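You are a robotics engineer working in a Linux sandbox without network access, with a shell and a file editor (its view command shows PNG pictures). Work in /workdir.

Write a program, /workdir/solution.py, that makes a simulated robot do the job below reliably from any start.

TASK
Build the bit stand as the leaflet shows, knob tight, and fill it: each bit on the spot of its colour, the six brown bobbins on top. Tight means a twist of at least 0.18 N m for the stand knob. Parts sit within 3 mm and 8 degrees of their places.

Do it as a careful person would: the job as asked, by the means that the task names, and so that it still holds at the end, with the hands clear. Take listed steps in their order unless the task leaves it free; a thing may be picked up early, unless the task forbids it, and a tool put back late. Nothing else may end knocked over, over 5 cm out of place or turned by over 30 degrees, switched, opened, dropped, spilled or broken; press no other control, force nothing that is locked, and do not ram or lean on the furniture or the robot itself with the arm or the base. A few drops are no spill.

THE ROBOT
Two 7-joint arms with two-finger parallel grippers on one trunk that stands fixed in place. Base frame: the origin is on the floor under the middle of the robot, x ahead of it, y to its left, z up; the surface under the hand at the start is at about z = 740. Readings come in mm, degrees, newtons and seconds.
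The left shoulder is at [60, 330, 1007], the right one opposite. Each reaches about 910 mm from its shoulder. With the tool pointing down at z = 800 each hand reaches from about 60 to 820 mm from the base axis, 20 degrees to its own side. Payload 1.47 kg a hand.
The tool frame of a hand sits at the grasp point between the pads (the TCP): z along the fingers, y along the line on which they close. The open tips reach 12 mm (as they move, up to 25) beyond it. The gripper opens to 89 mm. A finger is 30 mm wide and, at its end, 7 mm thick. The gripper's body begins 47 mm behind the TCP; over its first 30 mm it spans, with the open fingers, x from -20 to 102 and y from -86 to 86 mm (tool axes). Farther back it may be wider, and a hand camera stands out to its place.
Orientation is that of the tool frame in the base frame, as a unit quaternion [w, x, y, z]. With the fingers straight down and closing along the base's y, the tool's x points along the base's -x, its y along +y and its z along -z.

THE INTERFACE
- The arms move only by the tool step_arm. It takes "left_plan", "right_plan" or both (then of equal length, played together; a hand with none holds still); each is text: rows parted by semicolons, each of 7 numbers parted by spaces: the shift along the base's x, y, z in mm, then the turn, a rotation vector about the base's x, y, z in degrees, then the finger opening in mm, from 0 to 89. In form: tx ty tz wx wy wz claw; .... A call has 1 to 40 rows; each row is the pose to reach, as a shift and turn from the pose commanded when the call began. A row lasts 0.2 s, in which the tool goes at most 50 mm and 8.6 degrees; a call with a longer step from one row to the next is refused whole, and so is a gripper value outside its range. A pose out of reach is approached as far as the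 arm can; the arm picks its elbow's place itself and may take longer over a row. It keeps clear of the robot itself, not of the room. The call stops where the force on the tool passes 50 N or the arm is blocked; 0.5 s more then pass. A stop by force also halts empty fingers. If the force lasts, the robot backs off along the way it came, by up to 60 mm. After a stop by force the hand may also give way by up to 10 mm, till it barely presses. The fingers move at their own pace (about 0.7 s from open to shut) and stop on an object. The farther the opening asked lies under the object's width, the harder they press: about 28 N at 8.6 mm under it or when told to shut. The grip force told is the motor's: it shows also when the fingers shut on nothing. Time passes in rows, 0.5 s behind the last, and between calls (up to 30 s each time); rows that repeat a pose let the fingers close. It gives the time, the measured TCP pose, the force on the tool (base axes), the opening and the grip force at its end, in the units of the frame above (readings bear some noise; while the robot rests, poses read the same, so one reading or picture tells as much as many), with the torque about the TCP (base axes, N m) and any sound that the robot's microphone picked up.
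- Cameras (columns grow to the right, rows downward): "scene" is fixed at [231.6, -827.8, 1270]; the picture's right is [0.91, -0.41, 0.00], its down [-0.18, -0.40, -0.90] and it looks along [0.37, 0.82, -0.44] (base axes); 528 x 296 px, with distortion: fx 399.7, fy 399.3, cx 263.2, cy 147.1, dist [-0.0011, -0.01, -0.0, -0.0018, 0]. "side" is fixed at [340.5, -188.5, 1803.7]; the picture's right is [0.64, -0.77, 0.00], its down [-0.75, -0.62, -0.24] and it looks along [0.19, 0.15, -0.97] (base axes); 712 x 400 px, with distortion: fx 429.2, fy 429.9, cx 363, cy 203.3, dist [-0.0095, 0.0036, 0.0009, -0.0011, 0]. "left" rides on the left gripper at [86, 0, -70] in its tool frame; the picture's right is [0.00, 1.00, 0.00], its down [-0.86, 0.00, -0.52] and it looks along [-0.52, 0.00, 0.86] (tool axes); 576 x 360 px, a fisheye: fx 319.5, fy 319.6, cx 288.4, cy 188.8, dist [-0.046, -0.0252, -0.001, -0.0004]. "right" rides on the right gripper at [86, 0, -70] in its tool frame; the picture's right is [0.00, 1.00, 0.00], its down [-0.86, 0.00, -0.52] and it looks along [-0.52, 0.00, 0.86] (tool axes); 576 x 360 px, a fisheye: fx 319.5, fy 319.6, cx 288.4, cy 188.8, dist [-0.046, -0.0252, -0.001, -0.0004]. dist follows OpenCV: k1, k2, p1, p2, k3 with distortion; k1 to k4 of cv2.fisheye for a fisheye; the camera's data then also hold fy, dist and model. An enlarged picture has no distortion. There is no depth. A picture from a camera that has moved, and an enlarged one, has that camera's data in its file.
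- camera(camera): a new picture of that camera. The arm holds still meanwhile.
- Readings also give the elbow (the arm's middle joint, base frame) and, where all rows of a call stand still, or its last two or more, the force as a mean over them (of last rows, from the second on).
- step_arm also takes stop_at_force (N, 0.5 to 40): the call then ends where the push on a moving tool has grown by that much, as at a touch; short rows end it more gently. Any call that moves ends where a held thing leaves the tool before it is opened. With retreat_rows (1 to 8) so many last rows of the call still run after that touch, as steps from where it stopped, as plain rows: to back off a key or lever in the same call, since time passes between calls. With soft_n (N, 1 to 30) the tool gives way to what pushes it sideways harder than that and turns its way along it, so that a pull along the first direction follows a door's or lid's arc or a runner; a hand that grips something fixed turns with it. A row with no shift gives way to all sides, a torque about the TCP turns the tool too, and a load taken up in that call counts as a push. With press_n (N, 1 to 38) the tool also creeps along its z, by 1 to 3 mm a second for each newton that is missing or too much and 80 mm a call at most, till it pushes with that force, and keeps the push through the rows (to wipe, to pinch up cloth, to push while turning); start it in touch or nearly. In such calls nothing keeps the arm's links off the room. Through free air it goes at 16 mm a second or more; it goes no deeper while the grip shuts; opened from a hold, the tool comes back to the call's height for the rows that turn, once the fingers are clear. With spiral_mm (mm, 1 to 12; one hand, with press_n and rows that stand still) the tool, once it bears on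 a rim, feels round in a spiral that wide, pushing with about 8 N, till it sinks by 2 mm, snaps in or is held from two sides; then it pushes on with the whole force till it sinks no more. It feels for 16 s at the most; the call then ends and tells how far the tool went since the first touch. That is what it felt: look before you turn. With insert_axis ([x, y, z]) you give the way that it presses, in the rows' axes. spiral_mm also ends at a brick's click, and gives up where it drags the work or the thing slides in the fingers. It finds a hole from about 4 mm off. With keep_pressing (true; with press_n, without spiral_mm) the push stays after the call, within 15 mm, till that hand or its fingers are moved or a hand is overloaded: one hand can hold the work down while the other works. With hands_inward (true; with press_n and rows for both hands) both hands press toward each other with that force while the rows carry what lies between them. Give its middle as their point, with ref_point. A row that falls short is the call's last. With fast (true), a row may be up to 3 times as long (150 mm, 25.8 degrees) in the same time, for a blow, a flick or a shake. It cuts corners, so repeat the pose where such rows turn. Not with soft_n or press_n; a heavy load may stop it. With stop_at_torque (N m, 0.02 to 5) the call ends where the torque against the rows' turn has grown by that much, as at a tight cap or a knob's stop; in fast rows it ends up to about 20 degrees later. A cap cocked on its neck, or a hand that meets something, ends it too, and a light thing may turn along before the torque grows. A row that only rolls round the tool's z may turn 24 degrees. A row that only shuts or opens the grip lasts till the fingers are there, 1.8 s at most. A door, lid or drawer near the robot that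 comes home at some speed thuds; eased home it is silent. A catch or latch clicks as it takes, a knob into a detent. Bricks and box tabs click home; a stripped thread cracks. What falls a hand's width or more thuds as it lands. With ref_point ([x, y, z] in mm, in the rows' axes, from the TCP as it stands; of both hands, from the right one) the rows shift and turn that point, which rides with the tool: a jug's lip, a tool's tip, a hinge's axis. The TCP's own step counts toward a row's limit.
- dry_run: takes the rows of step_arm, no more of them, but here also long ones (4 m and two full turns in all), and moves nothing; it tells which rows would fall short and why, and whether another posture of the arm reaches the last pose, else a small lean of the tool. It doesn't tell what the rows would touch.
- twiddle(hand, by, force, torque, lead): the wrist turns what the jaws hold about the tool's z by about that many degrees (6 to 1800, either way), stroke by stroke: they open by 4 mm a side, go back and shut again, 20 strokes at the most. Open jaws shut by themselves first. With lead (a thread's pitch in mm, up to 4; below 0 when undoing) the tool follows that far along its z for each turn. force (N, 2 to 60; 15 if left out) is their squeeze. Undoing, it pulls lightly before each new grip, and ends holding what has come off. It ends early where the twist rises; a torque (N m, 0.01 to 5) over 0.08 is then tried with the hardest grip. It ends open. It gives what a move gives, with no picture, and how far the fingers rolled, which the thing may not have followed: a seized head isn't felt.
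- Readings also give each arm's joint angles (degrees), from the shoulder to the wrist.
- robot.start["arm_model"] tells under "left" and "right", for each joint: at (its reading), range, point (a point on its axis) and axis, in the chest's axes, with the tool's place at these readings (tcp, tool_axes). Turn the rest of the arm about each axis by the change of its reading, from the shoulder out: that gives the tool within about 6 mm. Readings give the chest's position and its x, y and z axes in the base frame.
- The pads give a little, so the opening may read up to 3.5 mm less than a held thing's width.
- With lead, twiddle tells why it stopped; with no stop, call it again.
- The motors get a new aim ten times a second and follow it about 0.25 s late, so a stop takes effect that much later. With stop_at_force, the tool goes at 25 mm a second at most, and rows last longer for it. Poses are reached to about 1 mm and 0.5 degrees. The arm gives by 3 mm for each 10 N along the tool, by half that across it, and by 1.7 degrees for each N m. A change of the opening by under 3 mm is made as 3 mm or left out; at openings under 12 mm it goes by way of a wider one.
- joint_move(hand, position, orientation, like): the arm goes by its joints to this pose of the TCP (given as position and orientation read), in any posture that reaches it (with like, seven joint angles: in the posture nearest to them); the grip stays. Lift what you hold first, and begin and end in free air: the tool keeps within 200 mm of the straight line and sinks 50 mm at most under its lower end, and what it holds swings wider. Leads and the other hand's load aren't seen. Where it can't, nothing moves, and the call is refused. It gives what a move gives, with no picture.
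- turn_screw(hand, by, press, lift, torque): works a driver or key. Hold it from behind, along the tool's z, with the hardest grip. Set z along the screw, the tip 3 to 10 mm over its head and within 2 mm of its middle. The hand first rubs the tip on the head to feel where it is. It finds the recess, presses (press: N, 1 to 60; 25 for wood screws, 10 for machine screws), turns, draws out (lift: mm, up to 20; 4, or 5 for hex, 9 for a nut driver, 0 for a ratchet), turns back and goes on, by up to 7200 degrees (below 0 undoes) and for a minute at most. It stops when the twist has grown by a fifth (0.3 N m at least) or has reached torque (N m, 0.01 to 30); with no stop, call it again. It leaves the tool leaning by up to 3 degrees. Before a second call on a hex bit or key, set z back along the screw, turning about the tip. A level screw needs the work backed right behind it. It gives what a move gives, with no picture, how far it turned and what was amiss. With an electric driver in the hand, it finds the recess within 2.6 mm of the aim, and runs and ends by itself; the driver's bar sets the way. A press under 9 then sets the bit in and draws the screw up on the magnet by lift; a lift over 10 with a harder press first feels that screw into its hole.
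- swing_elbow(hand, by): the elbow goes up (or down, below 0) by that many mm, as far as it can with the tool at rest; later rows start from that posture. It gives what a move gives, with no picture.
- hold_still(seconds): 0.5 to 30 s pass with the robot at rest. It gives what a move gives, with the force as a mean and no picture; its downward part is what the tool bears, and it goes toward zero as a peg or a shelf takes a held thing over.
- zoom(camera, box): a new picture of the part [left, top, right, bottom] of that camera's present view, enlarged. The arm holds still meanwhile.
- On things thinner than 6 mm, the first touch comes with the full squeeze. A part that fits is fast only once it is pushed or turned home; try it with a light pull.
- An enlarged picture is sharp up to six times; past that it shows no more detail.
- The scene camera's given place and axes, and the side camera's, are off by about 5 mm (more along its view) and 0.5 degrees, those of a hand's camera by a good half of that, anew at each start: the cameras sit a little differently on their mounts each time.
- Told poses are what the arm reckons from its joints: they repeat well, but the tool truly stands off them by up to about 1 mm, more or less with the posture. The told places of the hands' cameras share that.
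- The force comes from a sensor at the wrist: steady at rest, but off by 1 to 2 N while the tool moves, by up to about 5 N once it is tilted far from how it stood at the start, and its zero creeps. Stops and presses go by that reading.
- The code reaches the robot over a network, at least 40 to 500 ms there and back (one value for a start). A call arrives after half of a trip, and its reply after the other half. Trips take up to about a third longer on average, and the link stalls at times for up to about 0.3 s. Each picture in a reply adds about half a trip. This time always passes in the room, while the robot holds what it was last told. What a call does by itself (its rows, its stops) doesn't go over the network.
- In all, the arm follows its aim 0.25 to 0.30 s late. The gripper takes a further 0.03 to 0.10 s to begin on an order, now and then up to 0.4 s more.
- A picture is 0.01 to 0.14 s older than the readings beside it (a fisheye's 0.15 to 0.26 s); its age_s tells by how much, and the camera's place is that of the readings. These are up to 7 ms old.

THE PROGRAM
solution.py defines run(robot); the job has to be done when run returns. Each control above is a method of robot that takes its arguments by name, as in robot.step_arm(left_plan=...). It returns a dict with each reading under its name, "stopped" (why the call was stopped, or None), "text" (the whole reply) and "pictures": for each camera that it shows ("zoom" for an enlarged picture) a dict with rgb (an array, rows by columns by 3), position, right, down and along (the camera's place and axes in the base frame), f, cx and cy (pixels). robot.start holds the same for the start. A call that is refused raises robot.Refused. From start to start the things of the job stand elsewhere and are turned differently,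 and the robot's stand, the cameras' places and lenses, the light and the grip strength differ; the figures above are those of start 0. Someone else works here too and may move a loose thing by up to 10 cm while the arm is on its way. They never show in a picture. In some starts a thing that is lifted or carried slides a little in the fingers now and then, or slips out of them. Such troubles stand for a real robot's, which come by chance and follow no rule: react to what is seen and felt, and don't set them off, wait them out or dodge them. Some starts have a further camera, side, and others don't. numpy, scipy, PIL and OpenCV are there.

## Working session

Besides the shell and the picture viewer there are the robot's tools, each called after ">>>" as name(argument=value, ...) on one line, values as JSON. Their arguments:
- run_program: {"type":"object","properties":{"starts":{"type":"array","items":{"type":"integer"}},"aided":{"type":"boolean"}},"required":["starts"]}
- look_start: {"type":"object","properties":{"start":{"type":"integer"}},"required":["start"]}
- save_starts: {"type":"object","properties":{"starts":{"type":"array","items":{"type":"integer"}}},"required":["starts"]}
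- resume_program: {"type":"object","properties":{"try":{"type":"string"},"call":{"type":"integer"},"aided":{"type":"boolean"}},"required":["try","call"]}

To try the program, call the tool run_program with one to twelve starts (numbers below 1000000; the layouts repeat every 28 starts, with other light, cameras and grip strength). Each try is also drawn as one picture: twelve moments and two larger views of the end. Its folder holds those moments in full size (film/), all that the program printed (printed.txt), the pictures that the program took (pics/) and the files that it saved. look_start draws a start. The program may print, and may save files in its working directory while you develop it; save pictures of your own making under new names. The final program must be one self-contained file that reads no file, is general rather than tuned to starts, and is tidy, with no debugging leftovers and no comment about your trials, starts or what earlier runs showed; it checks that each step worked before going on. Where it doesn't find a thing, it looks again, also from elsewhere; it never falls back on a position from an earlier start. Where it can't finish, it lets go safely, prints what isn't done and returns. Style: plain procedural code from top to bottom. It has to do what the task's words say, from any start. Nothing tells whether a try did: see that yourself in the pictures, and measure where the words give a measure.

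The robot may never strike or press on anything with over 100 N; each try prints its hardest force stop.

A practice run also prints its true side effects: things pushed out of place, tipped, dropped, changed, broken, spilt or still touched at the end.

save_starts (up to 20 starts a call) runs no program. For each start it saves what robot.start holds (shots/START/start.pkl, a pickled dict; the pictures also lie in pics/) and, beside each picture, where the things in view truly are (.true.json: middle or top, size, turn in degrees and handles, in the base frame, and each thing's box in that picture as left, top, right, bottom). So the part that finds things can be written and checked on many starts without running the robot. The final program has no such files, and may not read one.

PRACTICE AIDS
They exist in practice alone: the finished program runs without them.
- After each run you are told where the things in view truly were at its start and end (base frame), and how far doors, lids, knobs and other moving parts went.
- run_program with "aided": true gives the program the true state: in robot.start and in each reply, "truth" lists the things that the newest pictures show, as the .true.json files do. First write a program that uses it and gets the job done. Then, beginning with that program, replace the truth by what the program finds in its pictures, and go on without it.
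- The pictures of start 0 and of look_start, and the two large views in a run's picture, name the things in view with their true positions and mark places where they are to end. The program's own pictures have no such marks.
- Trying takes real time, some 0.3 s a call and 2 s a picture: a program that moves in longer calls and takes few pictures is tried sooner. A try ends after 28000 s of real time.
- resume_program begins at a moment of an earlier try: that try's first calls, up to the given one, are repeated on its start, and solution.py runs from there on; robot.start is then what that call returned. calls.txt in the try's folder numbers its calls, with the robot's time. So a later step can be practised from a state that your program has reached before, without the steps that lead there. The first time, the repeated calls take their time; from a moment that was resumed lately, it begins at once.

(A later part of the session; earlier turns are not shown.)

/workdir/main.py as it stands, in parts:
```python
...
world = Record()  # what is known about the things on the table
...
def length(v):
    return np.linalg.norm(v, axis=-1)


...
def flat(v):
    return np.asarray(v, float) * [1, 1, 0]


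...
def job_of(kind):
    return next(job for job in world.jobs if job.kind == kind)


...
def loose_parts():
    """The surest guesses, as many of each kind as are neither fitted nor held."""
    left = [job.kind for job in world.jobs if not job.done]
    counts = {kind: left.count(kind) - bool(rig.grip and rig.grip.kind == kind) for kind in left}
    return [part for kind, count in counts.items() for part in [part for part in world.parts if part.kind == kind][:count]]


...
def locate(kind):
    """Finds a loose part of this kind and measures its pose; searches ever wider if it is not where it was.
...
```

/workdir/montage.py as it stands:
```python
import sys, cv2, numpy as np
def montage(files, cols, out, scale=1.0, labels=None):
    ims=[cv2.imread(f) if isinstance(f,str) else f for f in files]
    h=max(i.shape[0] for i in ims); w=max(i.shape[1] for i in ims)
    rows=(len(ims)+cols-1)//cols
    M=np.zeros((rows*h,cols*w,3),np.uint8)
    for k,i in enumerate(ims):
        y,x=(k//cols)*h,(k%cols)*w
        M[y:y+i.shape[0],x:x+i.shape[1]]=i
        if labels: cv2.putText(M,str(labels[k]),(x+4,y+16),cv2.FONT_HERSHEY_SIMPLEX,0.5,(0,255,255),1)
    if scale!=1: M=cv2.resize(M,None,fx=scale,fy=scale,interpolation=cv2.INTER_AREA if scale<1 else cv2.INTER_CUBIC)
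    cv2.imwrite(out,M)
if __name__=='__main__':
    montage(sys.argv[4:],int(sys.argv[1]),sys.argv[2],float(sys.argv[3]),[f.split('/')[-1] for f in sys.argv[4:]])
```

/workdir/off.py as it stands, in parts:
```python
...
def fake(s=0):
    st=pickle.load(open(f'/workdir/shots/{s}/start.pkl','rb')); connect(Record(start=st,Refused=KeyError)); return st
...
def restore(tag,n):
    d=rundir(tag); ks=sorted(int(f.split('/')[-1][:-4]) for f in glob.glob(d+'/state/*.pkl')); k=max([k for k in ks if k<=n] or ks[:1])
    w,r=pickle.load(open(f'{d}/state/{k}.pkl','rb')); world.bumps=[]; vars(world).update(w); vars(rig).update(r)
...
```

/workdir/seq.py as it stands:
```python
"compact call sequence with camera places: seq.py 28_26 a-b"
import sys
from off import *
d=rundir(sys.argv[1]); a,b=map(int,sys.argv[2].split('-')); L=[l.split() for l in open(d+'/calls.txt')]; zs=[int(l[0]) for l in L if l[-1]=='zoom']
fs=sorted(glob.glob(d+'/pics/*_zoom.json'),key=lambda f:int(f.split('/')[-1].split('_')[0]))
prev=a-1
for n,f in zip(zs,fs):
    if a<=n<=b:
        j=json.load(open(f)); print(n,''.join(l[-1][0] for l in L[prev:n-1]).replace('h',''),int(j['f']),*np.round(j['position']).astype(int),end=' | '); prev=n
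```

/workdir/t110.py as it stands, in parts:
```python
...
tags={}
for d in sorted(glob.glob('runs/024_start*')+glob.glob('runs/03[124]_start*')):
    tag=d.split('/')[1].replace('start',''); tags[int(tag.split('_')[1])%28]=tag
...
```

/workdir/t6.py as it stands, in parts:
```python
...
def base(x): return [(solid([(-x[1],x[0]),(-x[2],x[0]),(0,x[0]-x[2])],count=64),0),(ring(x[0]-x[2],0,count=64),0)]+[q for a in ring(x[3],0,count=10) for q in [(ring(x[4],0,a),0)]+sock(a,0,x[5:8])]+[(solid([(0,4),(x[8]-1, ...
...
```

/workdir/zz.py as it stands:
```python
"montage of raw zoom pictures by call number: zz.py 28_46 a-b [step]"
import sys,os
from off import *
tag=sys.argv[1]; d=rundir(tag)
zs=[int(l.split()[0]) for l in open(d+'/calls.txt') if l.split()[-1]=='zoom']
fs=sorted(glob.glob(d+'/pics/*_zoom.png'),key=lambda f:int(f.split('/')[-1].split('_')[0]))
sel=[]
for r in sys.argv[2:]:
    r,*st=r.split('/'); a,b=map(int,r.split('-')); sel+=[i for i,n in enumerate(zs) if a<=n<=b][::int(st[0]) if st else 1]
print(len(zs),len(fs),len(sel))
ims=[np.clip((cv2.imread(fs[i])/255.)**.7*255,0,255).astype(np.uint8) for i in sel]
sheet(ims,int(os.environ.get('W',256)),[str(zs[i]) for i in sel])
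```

```bash
cd /workdir; python seq.py 35_110 290-520 | fold -w 250
```

```text
290  1234 574 -154 918 | 296 ssss 1004 571 -149 937 | 302 sjjs 472 457 98 871 | 304 s 2076 419 599 1039 | 307 s 946 456 99 837 | 312 sss 1544 457 99 817 | 316 ss 1104 458 99 842 | 321 sjj 1264 622 230 1085 | 324 j 1264 630 369 1085 | 334 sjsssssj 126
4 635 230 1085 | 337 j 1264 643 368 1085 | 342 sjs 1045 631 370 876 | 349 ssssj 524 559 -47 1085 | 352 j 519 628 74 1085 | 355 j 1264 625 243 1085 | 358 j 1264 632 365 1085 | 363 sjs 1148 707 334 913 | 371 ssssjj 529 558 -51 1085 | 374 j 524 636 88 1
085 | 377 j 1284 623 202 1085 | 380 j 1284 634 387 1085 | 385 sjs 1282 743 247 890 | 392 ssssj 518 565 -39 1085 | 395 j 519 634 84 1085 | 398 j 1262 540 79 1085 | 401 j 1262 588 210 1085 | 408 sjjjs 1267 545 140 921 | 414 ssss 1047 547 140 940 | 420 
sjjs 518 577 138 887 | 421  2046 418 599 1039 | 424 s 967 577 137 851 | 428 ss 1601 577 138 831 | 433 sss 1173 576 138 857 | 438 sjj 1262 665 196 1086 | 441 j 1264 680 334 1084 | 446 sjs 1216 676 276 919 | 452 ssss 975 673 277 936 | 458 sjjs 460 730 
161 876 | 460 s 2020 418 -599 1039 | 463 s 920 731 164 839 | 467 ss 1547 731 164 820 | 471 ss 1107 731 165 845 | 476 ssj 1264 644 293 1085 | 479 j 1264 637 434 1085 | 484 sjs 1202 611 422 900 | 490 ssss 965 606 424 914 | 501 sjssssssj 1264 689 222 10
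85 | 504 j 1262 698 361 1085 | 510 sjjs 1234 712 255 918 | 516 ssss 1007 711 248 934 | 
```

```bash
cd /workdir; W=256 python zz.py 35_110 321-414
```

```text
269 269 21
```

View /workdir/tmp/m.png

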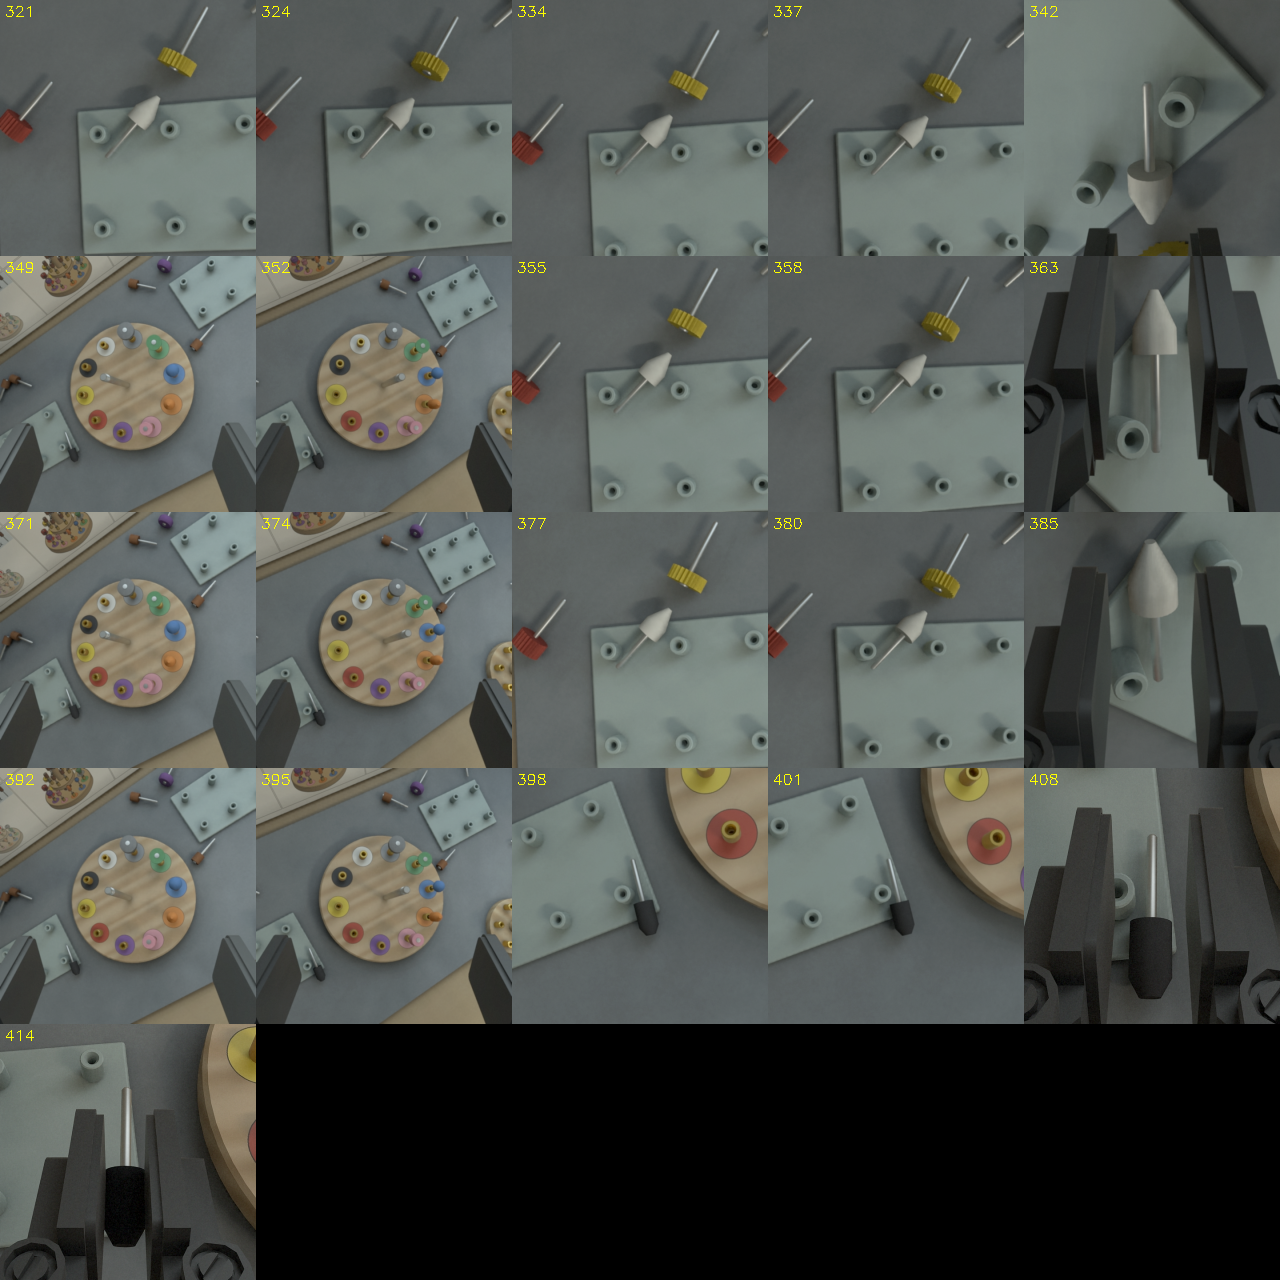

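```bash
cd /workdir; cat > t113.py <<'E'
from off import *
fake(0)
for tag,n in (('031_83',780),('034_91',960),('034_90',60)):
    restore(tag,n); world.doubt=0
    M.stereo=lambda p,s: print('  stereo at',p.round()) or []
    def ts(v):
        for q in world.parts: q.score=q.trust
        return list(world.parts)
    M.take_stock=ts
    print(tag,[(q.p[:2].round(),round(q.trust,2)) for q in loose_parts() if q.kind=='brown'])
    world.last_seen=None; print(locate('brown').p.round())
    world.last_seen=[q for q in loose_parts() if q.kind=='brown'][-1].p+3; print(locate('brown').p.round())
E
python t113.py 2>&1 | sed 's/array//g; s/np.float64//g'; diff tmp/main_run035.py main.py; cp main.py solution.py; cp main.py tmp/main_run036.py
```

```text
031_83 [(([758.,  83.]), (0.8)), (([ 751., -122.]), (0.78)), (([ 707., -357.]), (0.76)), (([716.,  24.]), (0.75)), (([ 666., -352.]), (0.71)), (([ 724., -124.]), (0.68))]
  stereo at [726.  26. 755.]
[716.  24. 755.]
  stereo at [ 726. -114.  756.]
[ 751. -122.  755.]
034_91 [(([ 749., -157.]), (0.8)), (([ 664., -360.]), (0.8)), (([719.,   7.]), (0.72)), (([744., -84.]), (0.71)), (([ 776., -333.]), (0.65)), (([ 703., -223.]), (0.59))]
  stereo at [729.   9. 755.]
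[719.   7. 755.]
  stereo at [ 706. -220.  740.]
  stereo at [729.   9. 755.]
[719.   7. 755.]
034_90 [(([ 566., -198.]), (0.8)), (([723.,  -8.]), (0.79)), (([ 747., -289.]), (0.76)), (([ 710., -373.]), (0.74)), (([ 626., -250.]), (0.69)), (([ 664., -203.]), (0.55))]
  stereo at [731.  -2. 755.]
[723.  -8. 755.]
  stereo at [ 667. -200.  740.]
  stereo at [731.  -2. 755.]
[723.  -8. 755.]
1197c1197,1198
<     """Finds a loose part of this kind and measures its pose; searches ever wider if it is not where it was."""
---
>     """Finds a loose part of this kind and measures its pose; searches ever wider if it is not where it was.
>     Of several, it takes the one last handled, or else the one next to the stand, which hems that in more as it fills."""
1201,1202c1202,1205
<         guess = next((part for part in loose_parts() if part.kind == kind and (part.trust > least or len(searches) < 2)), None)
<         if guess and tries < 4 and (world.last_seen is None or length(flat(guess.p - world.last_seen)) < 50):
---
>         focus = world.base.p if world.last_seen is None else world.last_seen
>         guesses = [part for part in loose_parts() if part.kind == kind and (part.trust > least or len(searches) < 2)]
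>         guess = min(guesses, key=lambda part: length(flat(part.p - focus)) if part.trust > 0.6 else np.inf, default=None)
>         if guess and tries < 4 and (world.last_seen is None or length(flat(guess.p - focus)) < 50):
2197c2200
<     """For a part that fell onto the stand: takes out one of the seated bits that bar one of these ways; tells whether it did."""
---
>     """For a part on or by the stand: takes out one of the seated bits that bar one of these ways; tells whether it did."""
2211c2214
<     """Frees a hemmed-in part: lays a neighbour aside, or else shoves the part itself."""
---
>     """Frees a hemmed-in part: lays a loose or seated neighbour aside, or shoves the part itself."""
2222c2225,2228
<     if not stroke:
---
>     if stroke:
>         shove(part, *stroke)
>     elif on_stand(part) or not unseat_for(part, ways):
>         world.misses.append((part.kind, part.p))
2224d2229
<     shove(part, *stroke)
```

```bash
cd /workdir; cat > t114.py <<'E'
from off import *
import glob,re
fake(0); tot=0
for d in sorted(glob.glob('runs/03[124]_start*')):
    tag=d.split('/')[1].replace('start','')
    for k in sorted(int(f.split('/')[-1][:-4]) for f in glob.glob(d+'/state/*.pkl')):
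        restore(tag,k)
        if not job_of('knob').done: continue
        tot+=1
        for q in loose_parts():
            if q.kind=='brown' and q.trust>0.56 and (length(flat(q.p-world.base.p))<95 or q.p[2]>768): print(tag,k,q.p.round(),round(q.trust,2),(q.p-world.base.p).round())
print(tot)
E
python t114.py
```

```text
031_83 776 [716.  24. 755.] 0.75 [ 92.  16. -15.]
032_63 857 [ 706. -223.  789.] 0.68 [  83. -181.   18.]
032_63 857 [ 778. -333.  776.] 0.65 [ 155. -291.    5.]
032_63 881 [ 706. -223.  789.] 0.68 [  83. -181.   18.]
032_63 881 [ 778. -333.  776.] 0.65 [ 155. -291.    5.]
032_63 922 [ 706. -223.  789.] 0.68 [  83. -180.   18.]
032_63 922 [ 778. -333.  776.] 0.65 [ 155. -290.    5.]
032_63 960 [ 706. -223.  789.] 0.68 [  83. -180.   18.]
032_63 960 [ 778. -333.  776.] 0.65 [ 155. -290.    5.]
032_63 985 [ 706. -223.  789.] 0.68 [  83. -180.   18.]
032_63 985 [ 778. -333.  776.] 0.65 [ 155. -290.    5.]
032_63 1024 [ 706. -223.  789.] 0.68 [  84. -181.   18.]
032_63 1024 [ 778. -333.  776.] 0.65 [ 156. -291.    5.]
032_63 1049 [ 706. -223.  789.] 0.68 [  84. -181.   18.]
032_63 1049 [ 778. -333.  776.] 0.65 [ 156. -291.    5.]
032_63 1090 [ 706. -223.  789.] 0.68 [  84. -181.   18.]
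032_63 1090 [ 778. -333.  776.] 0.65 [ 156. -291.    5.]
032_63 1128 [ 778. -333.  776.] 0.65 [ 155. -291.    5.]
032_66 840 [ 656. -423.  776.] 0.69 [  35. -371.    5.]
032_66 902 [ 656. -423.  776.] 0.69 [  35. -371.    5.]
032_66 961 [628. -29. 818.] 0.73 [ 7. 23. 47.]
032_66 961 [ 656. -423.  776.] 0.69 [  35. -371.    5.]
032_66 973 [633. -39. 827.] 0.64 [12. 12. 56.]
032_66 973 [ 656. -423.  776.] 0.69 [  35. -371.    5.]
032_66 973 [628. -29. 817.] 0.62 [ 7. 23. 47.]
032_66 979 [633. -40. 828.] 0.66 [12. 12. 57.]
032_66 979 [ 656. -423.  776.] 0.69 [  35. -371.    5.]
032_66 979 [628. -29. 818.] 0.59 [ 8. 23. 48.]
032_66 985 [628. -28. 818.] 0.58 [ 8. 23. 47.]
032_66 985 [ 656. -423.  776.] 0.69 [  35. -371.    5.]
032_66 985 [633. -39. 825.] 0.58 [12. 13. 54.]
032_66 991 [633. -40. 828.] 0.64 [12. 12. 57.]
032_66 991 [ 656. -423.  776.] 0.69 [  35. -371.    5.]
032_66 991 [628. -29. 818.] 0.57 [ 7. 23. 47.]
032_66 997 [633. -39. 828.] 0.64 [12. 12. 57.]
032_66 997 [ 656. -423.  776.] 0.69 [  35. -371.    5.]
032_66 997 [628. -29. 818.] 0.61 [ 7. 23. 48.]
032_66 1003 [632. -38. 824.] 0.57 [11. 14. 53.]
032_66 1003 [ 656. -423.  776.] 0.69 [  35. -371.    5.]
032_66 1009 [628. -29. 818.] 0.57 [ 7. 23. 48.]
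032_66 1009 [ 656. -423.  776.] 0.69 [  35. -371.    5.]
032_66 1015 [628. -29. 817.] 0.64 [ 8. 23. 46.]
032_66 1015 [ 656. -423.  776.] 0.69 [  35. -371.    5.]
032_66 1015 [633. -39. 826.] 0.58 [12. 12. 56.]
032_66 1021 [633. -39. 827.] 0.6 [12. 12. 56.]
032_66 1021 [ 656. -423.  776.] 0.69 [  35. -371.    5.]
032_66 1021 [628. -29. 818.] 0.58 [ 8. 23. 47.]
032_66 1027 [633. -40. 828.] 0.61 [12. 12. 57.]
032_66 1027 [ 656. -423.  776.] 0.69 [  35. -371.    5.]
032_66 1027 [628. -29. 818.] 0.6 [ 7. 23. 48.]
032_66 1033 [633. -39. 827.] 0.6 [12. 12. 57.]
032_66 1033 [ 656. -423.  776.] 0.69 [  35. -371.    5.]
032_66 1033 [628. -29. 818.] 0.58 [ 7. 23. 48.]
032_66 1039 [628. -29. 818.] 0.59 [ 7. 23. 47.]
032_66 1039 [ 656. -423.  776.] 0.69 [  35. -371.    5.]
032_66 1039 [632. -38. 824.] 0.57 [11. 14. 53.]
034_91 954 [ 776. -333.  775.] 0.65 [ 156. -291.    5.]
034_91 954 [ 703. -223.  788.] 0.59 [  83. -181.   18.]
034_91 978 [ 776. -333.  775.] 0.65 [ 156. -291.    5.]
034_91 1018 [ 776. -333.  775.] 0.65 [ 156. -292.    5.]
034_91 1056 [ 776. -333.  775.] 0.65 [ 156. -291.    5.]
034_91 1081 [ 776. -333.  775.] 0.65 [ 156. -291.    5.]
034_91 1120 [ 776. -333.  775.] 0.65 [ 156. -290.    5.]
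034_91 1145 [ 776. -333.  775.] 0.65 [ 156. -290.    5.]
034_91 1186 [ 776. -333.  775.] 0.65 [ 155. -290.    5.]
034_91 1376 [ 705. -224.  788.] 0.65 [  85. -182.   18.]
356
```

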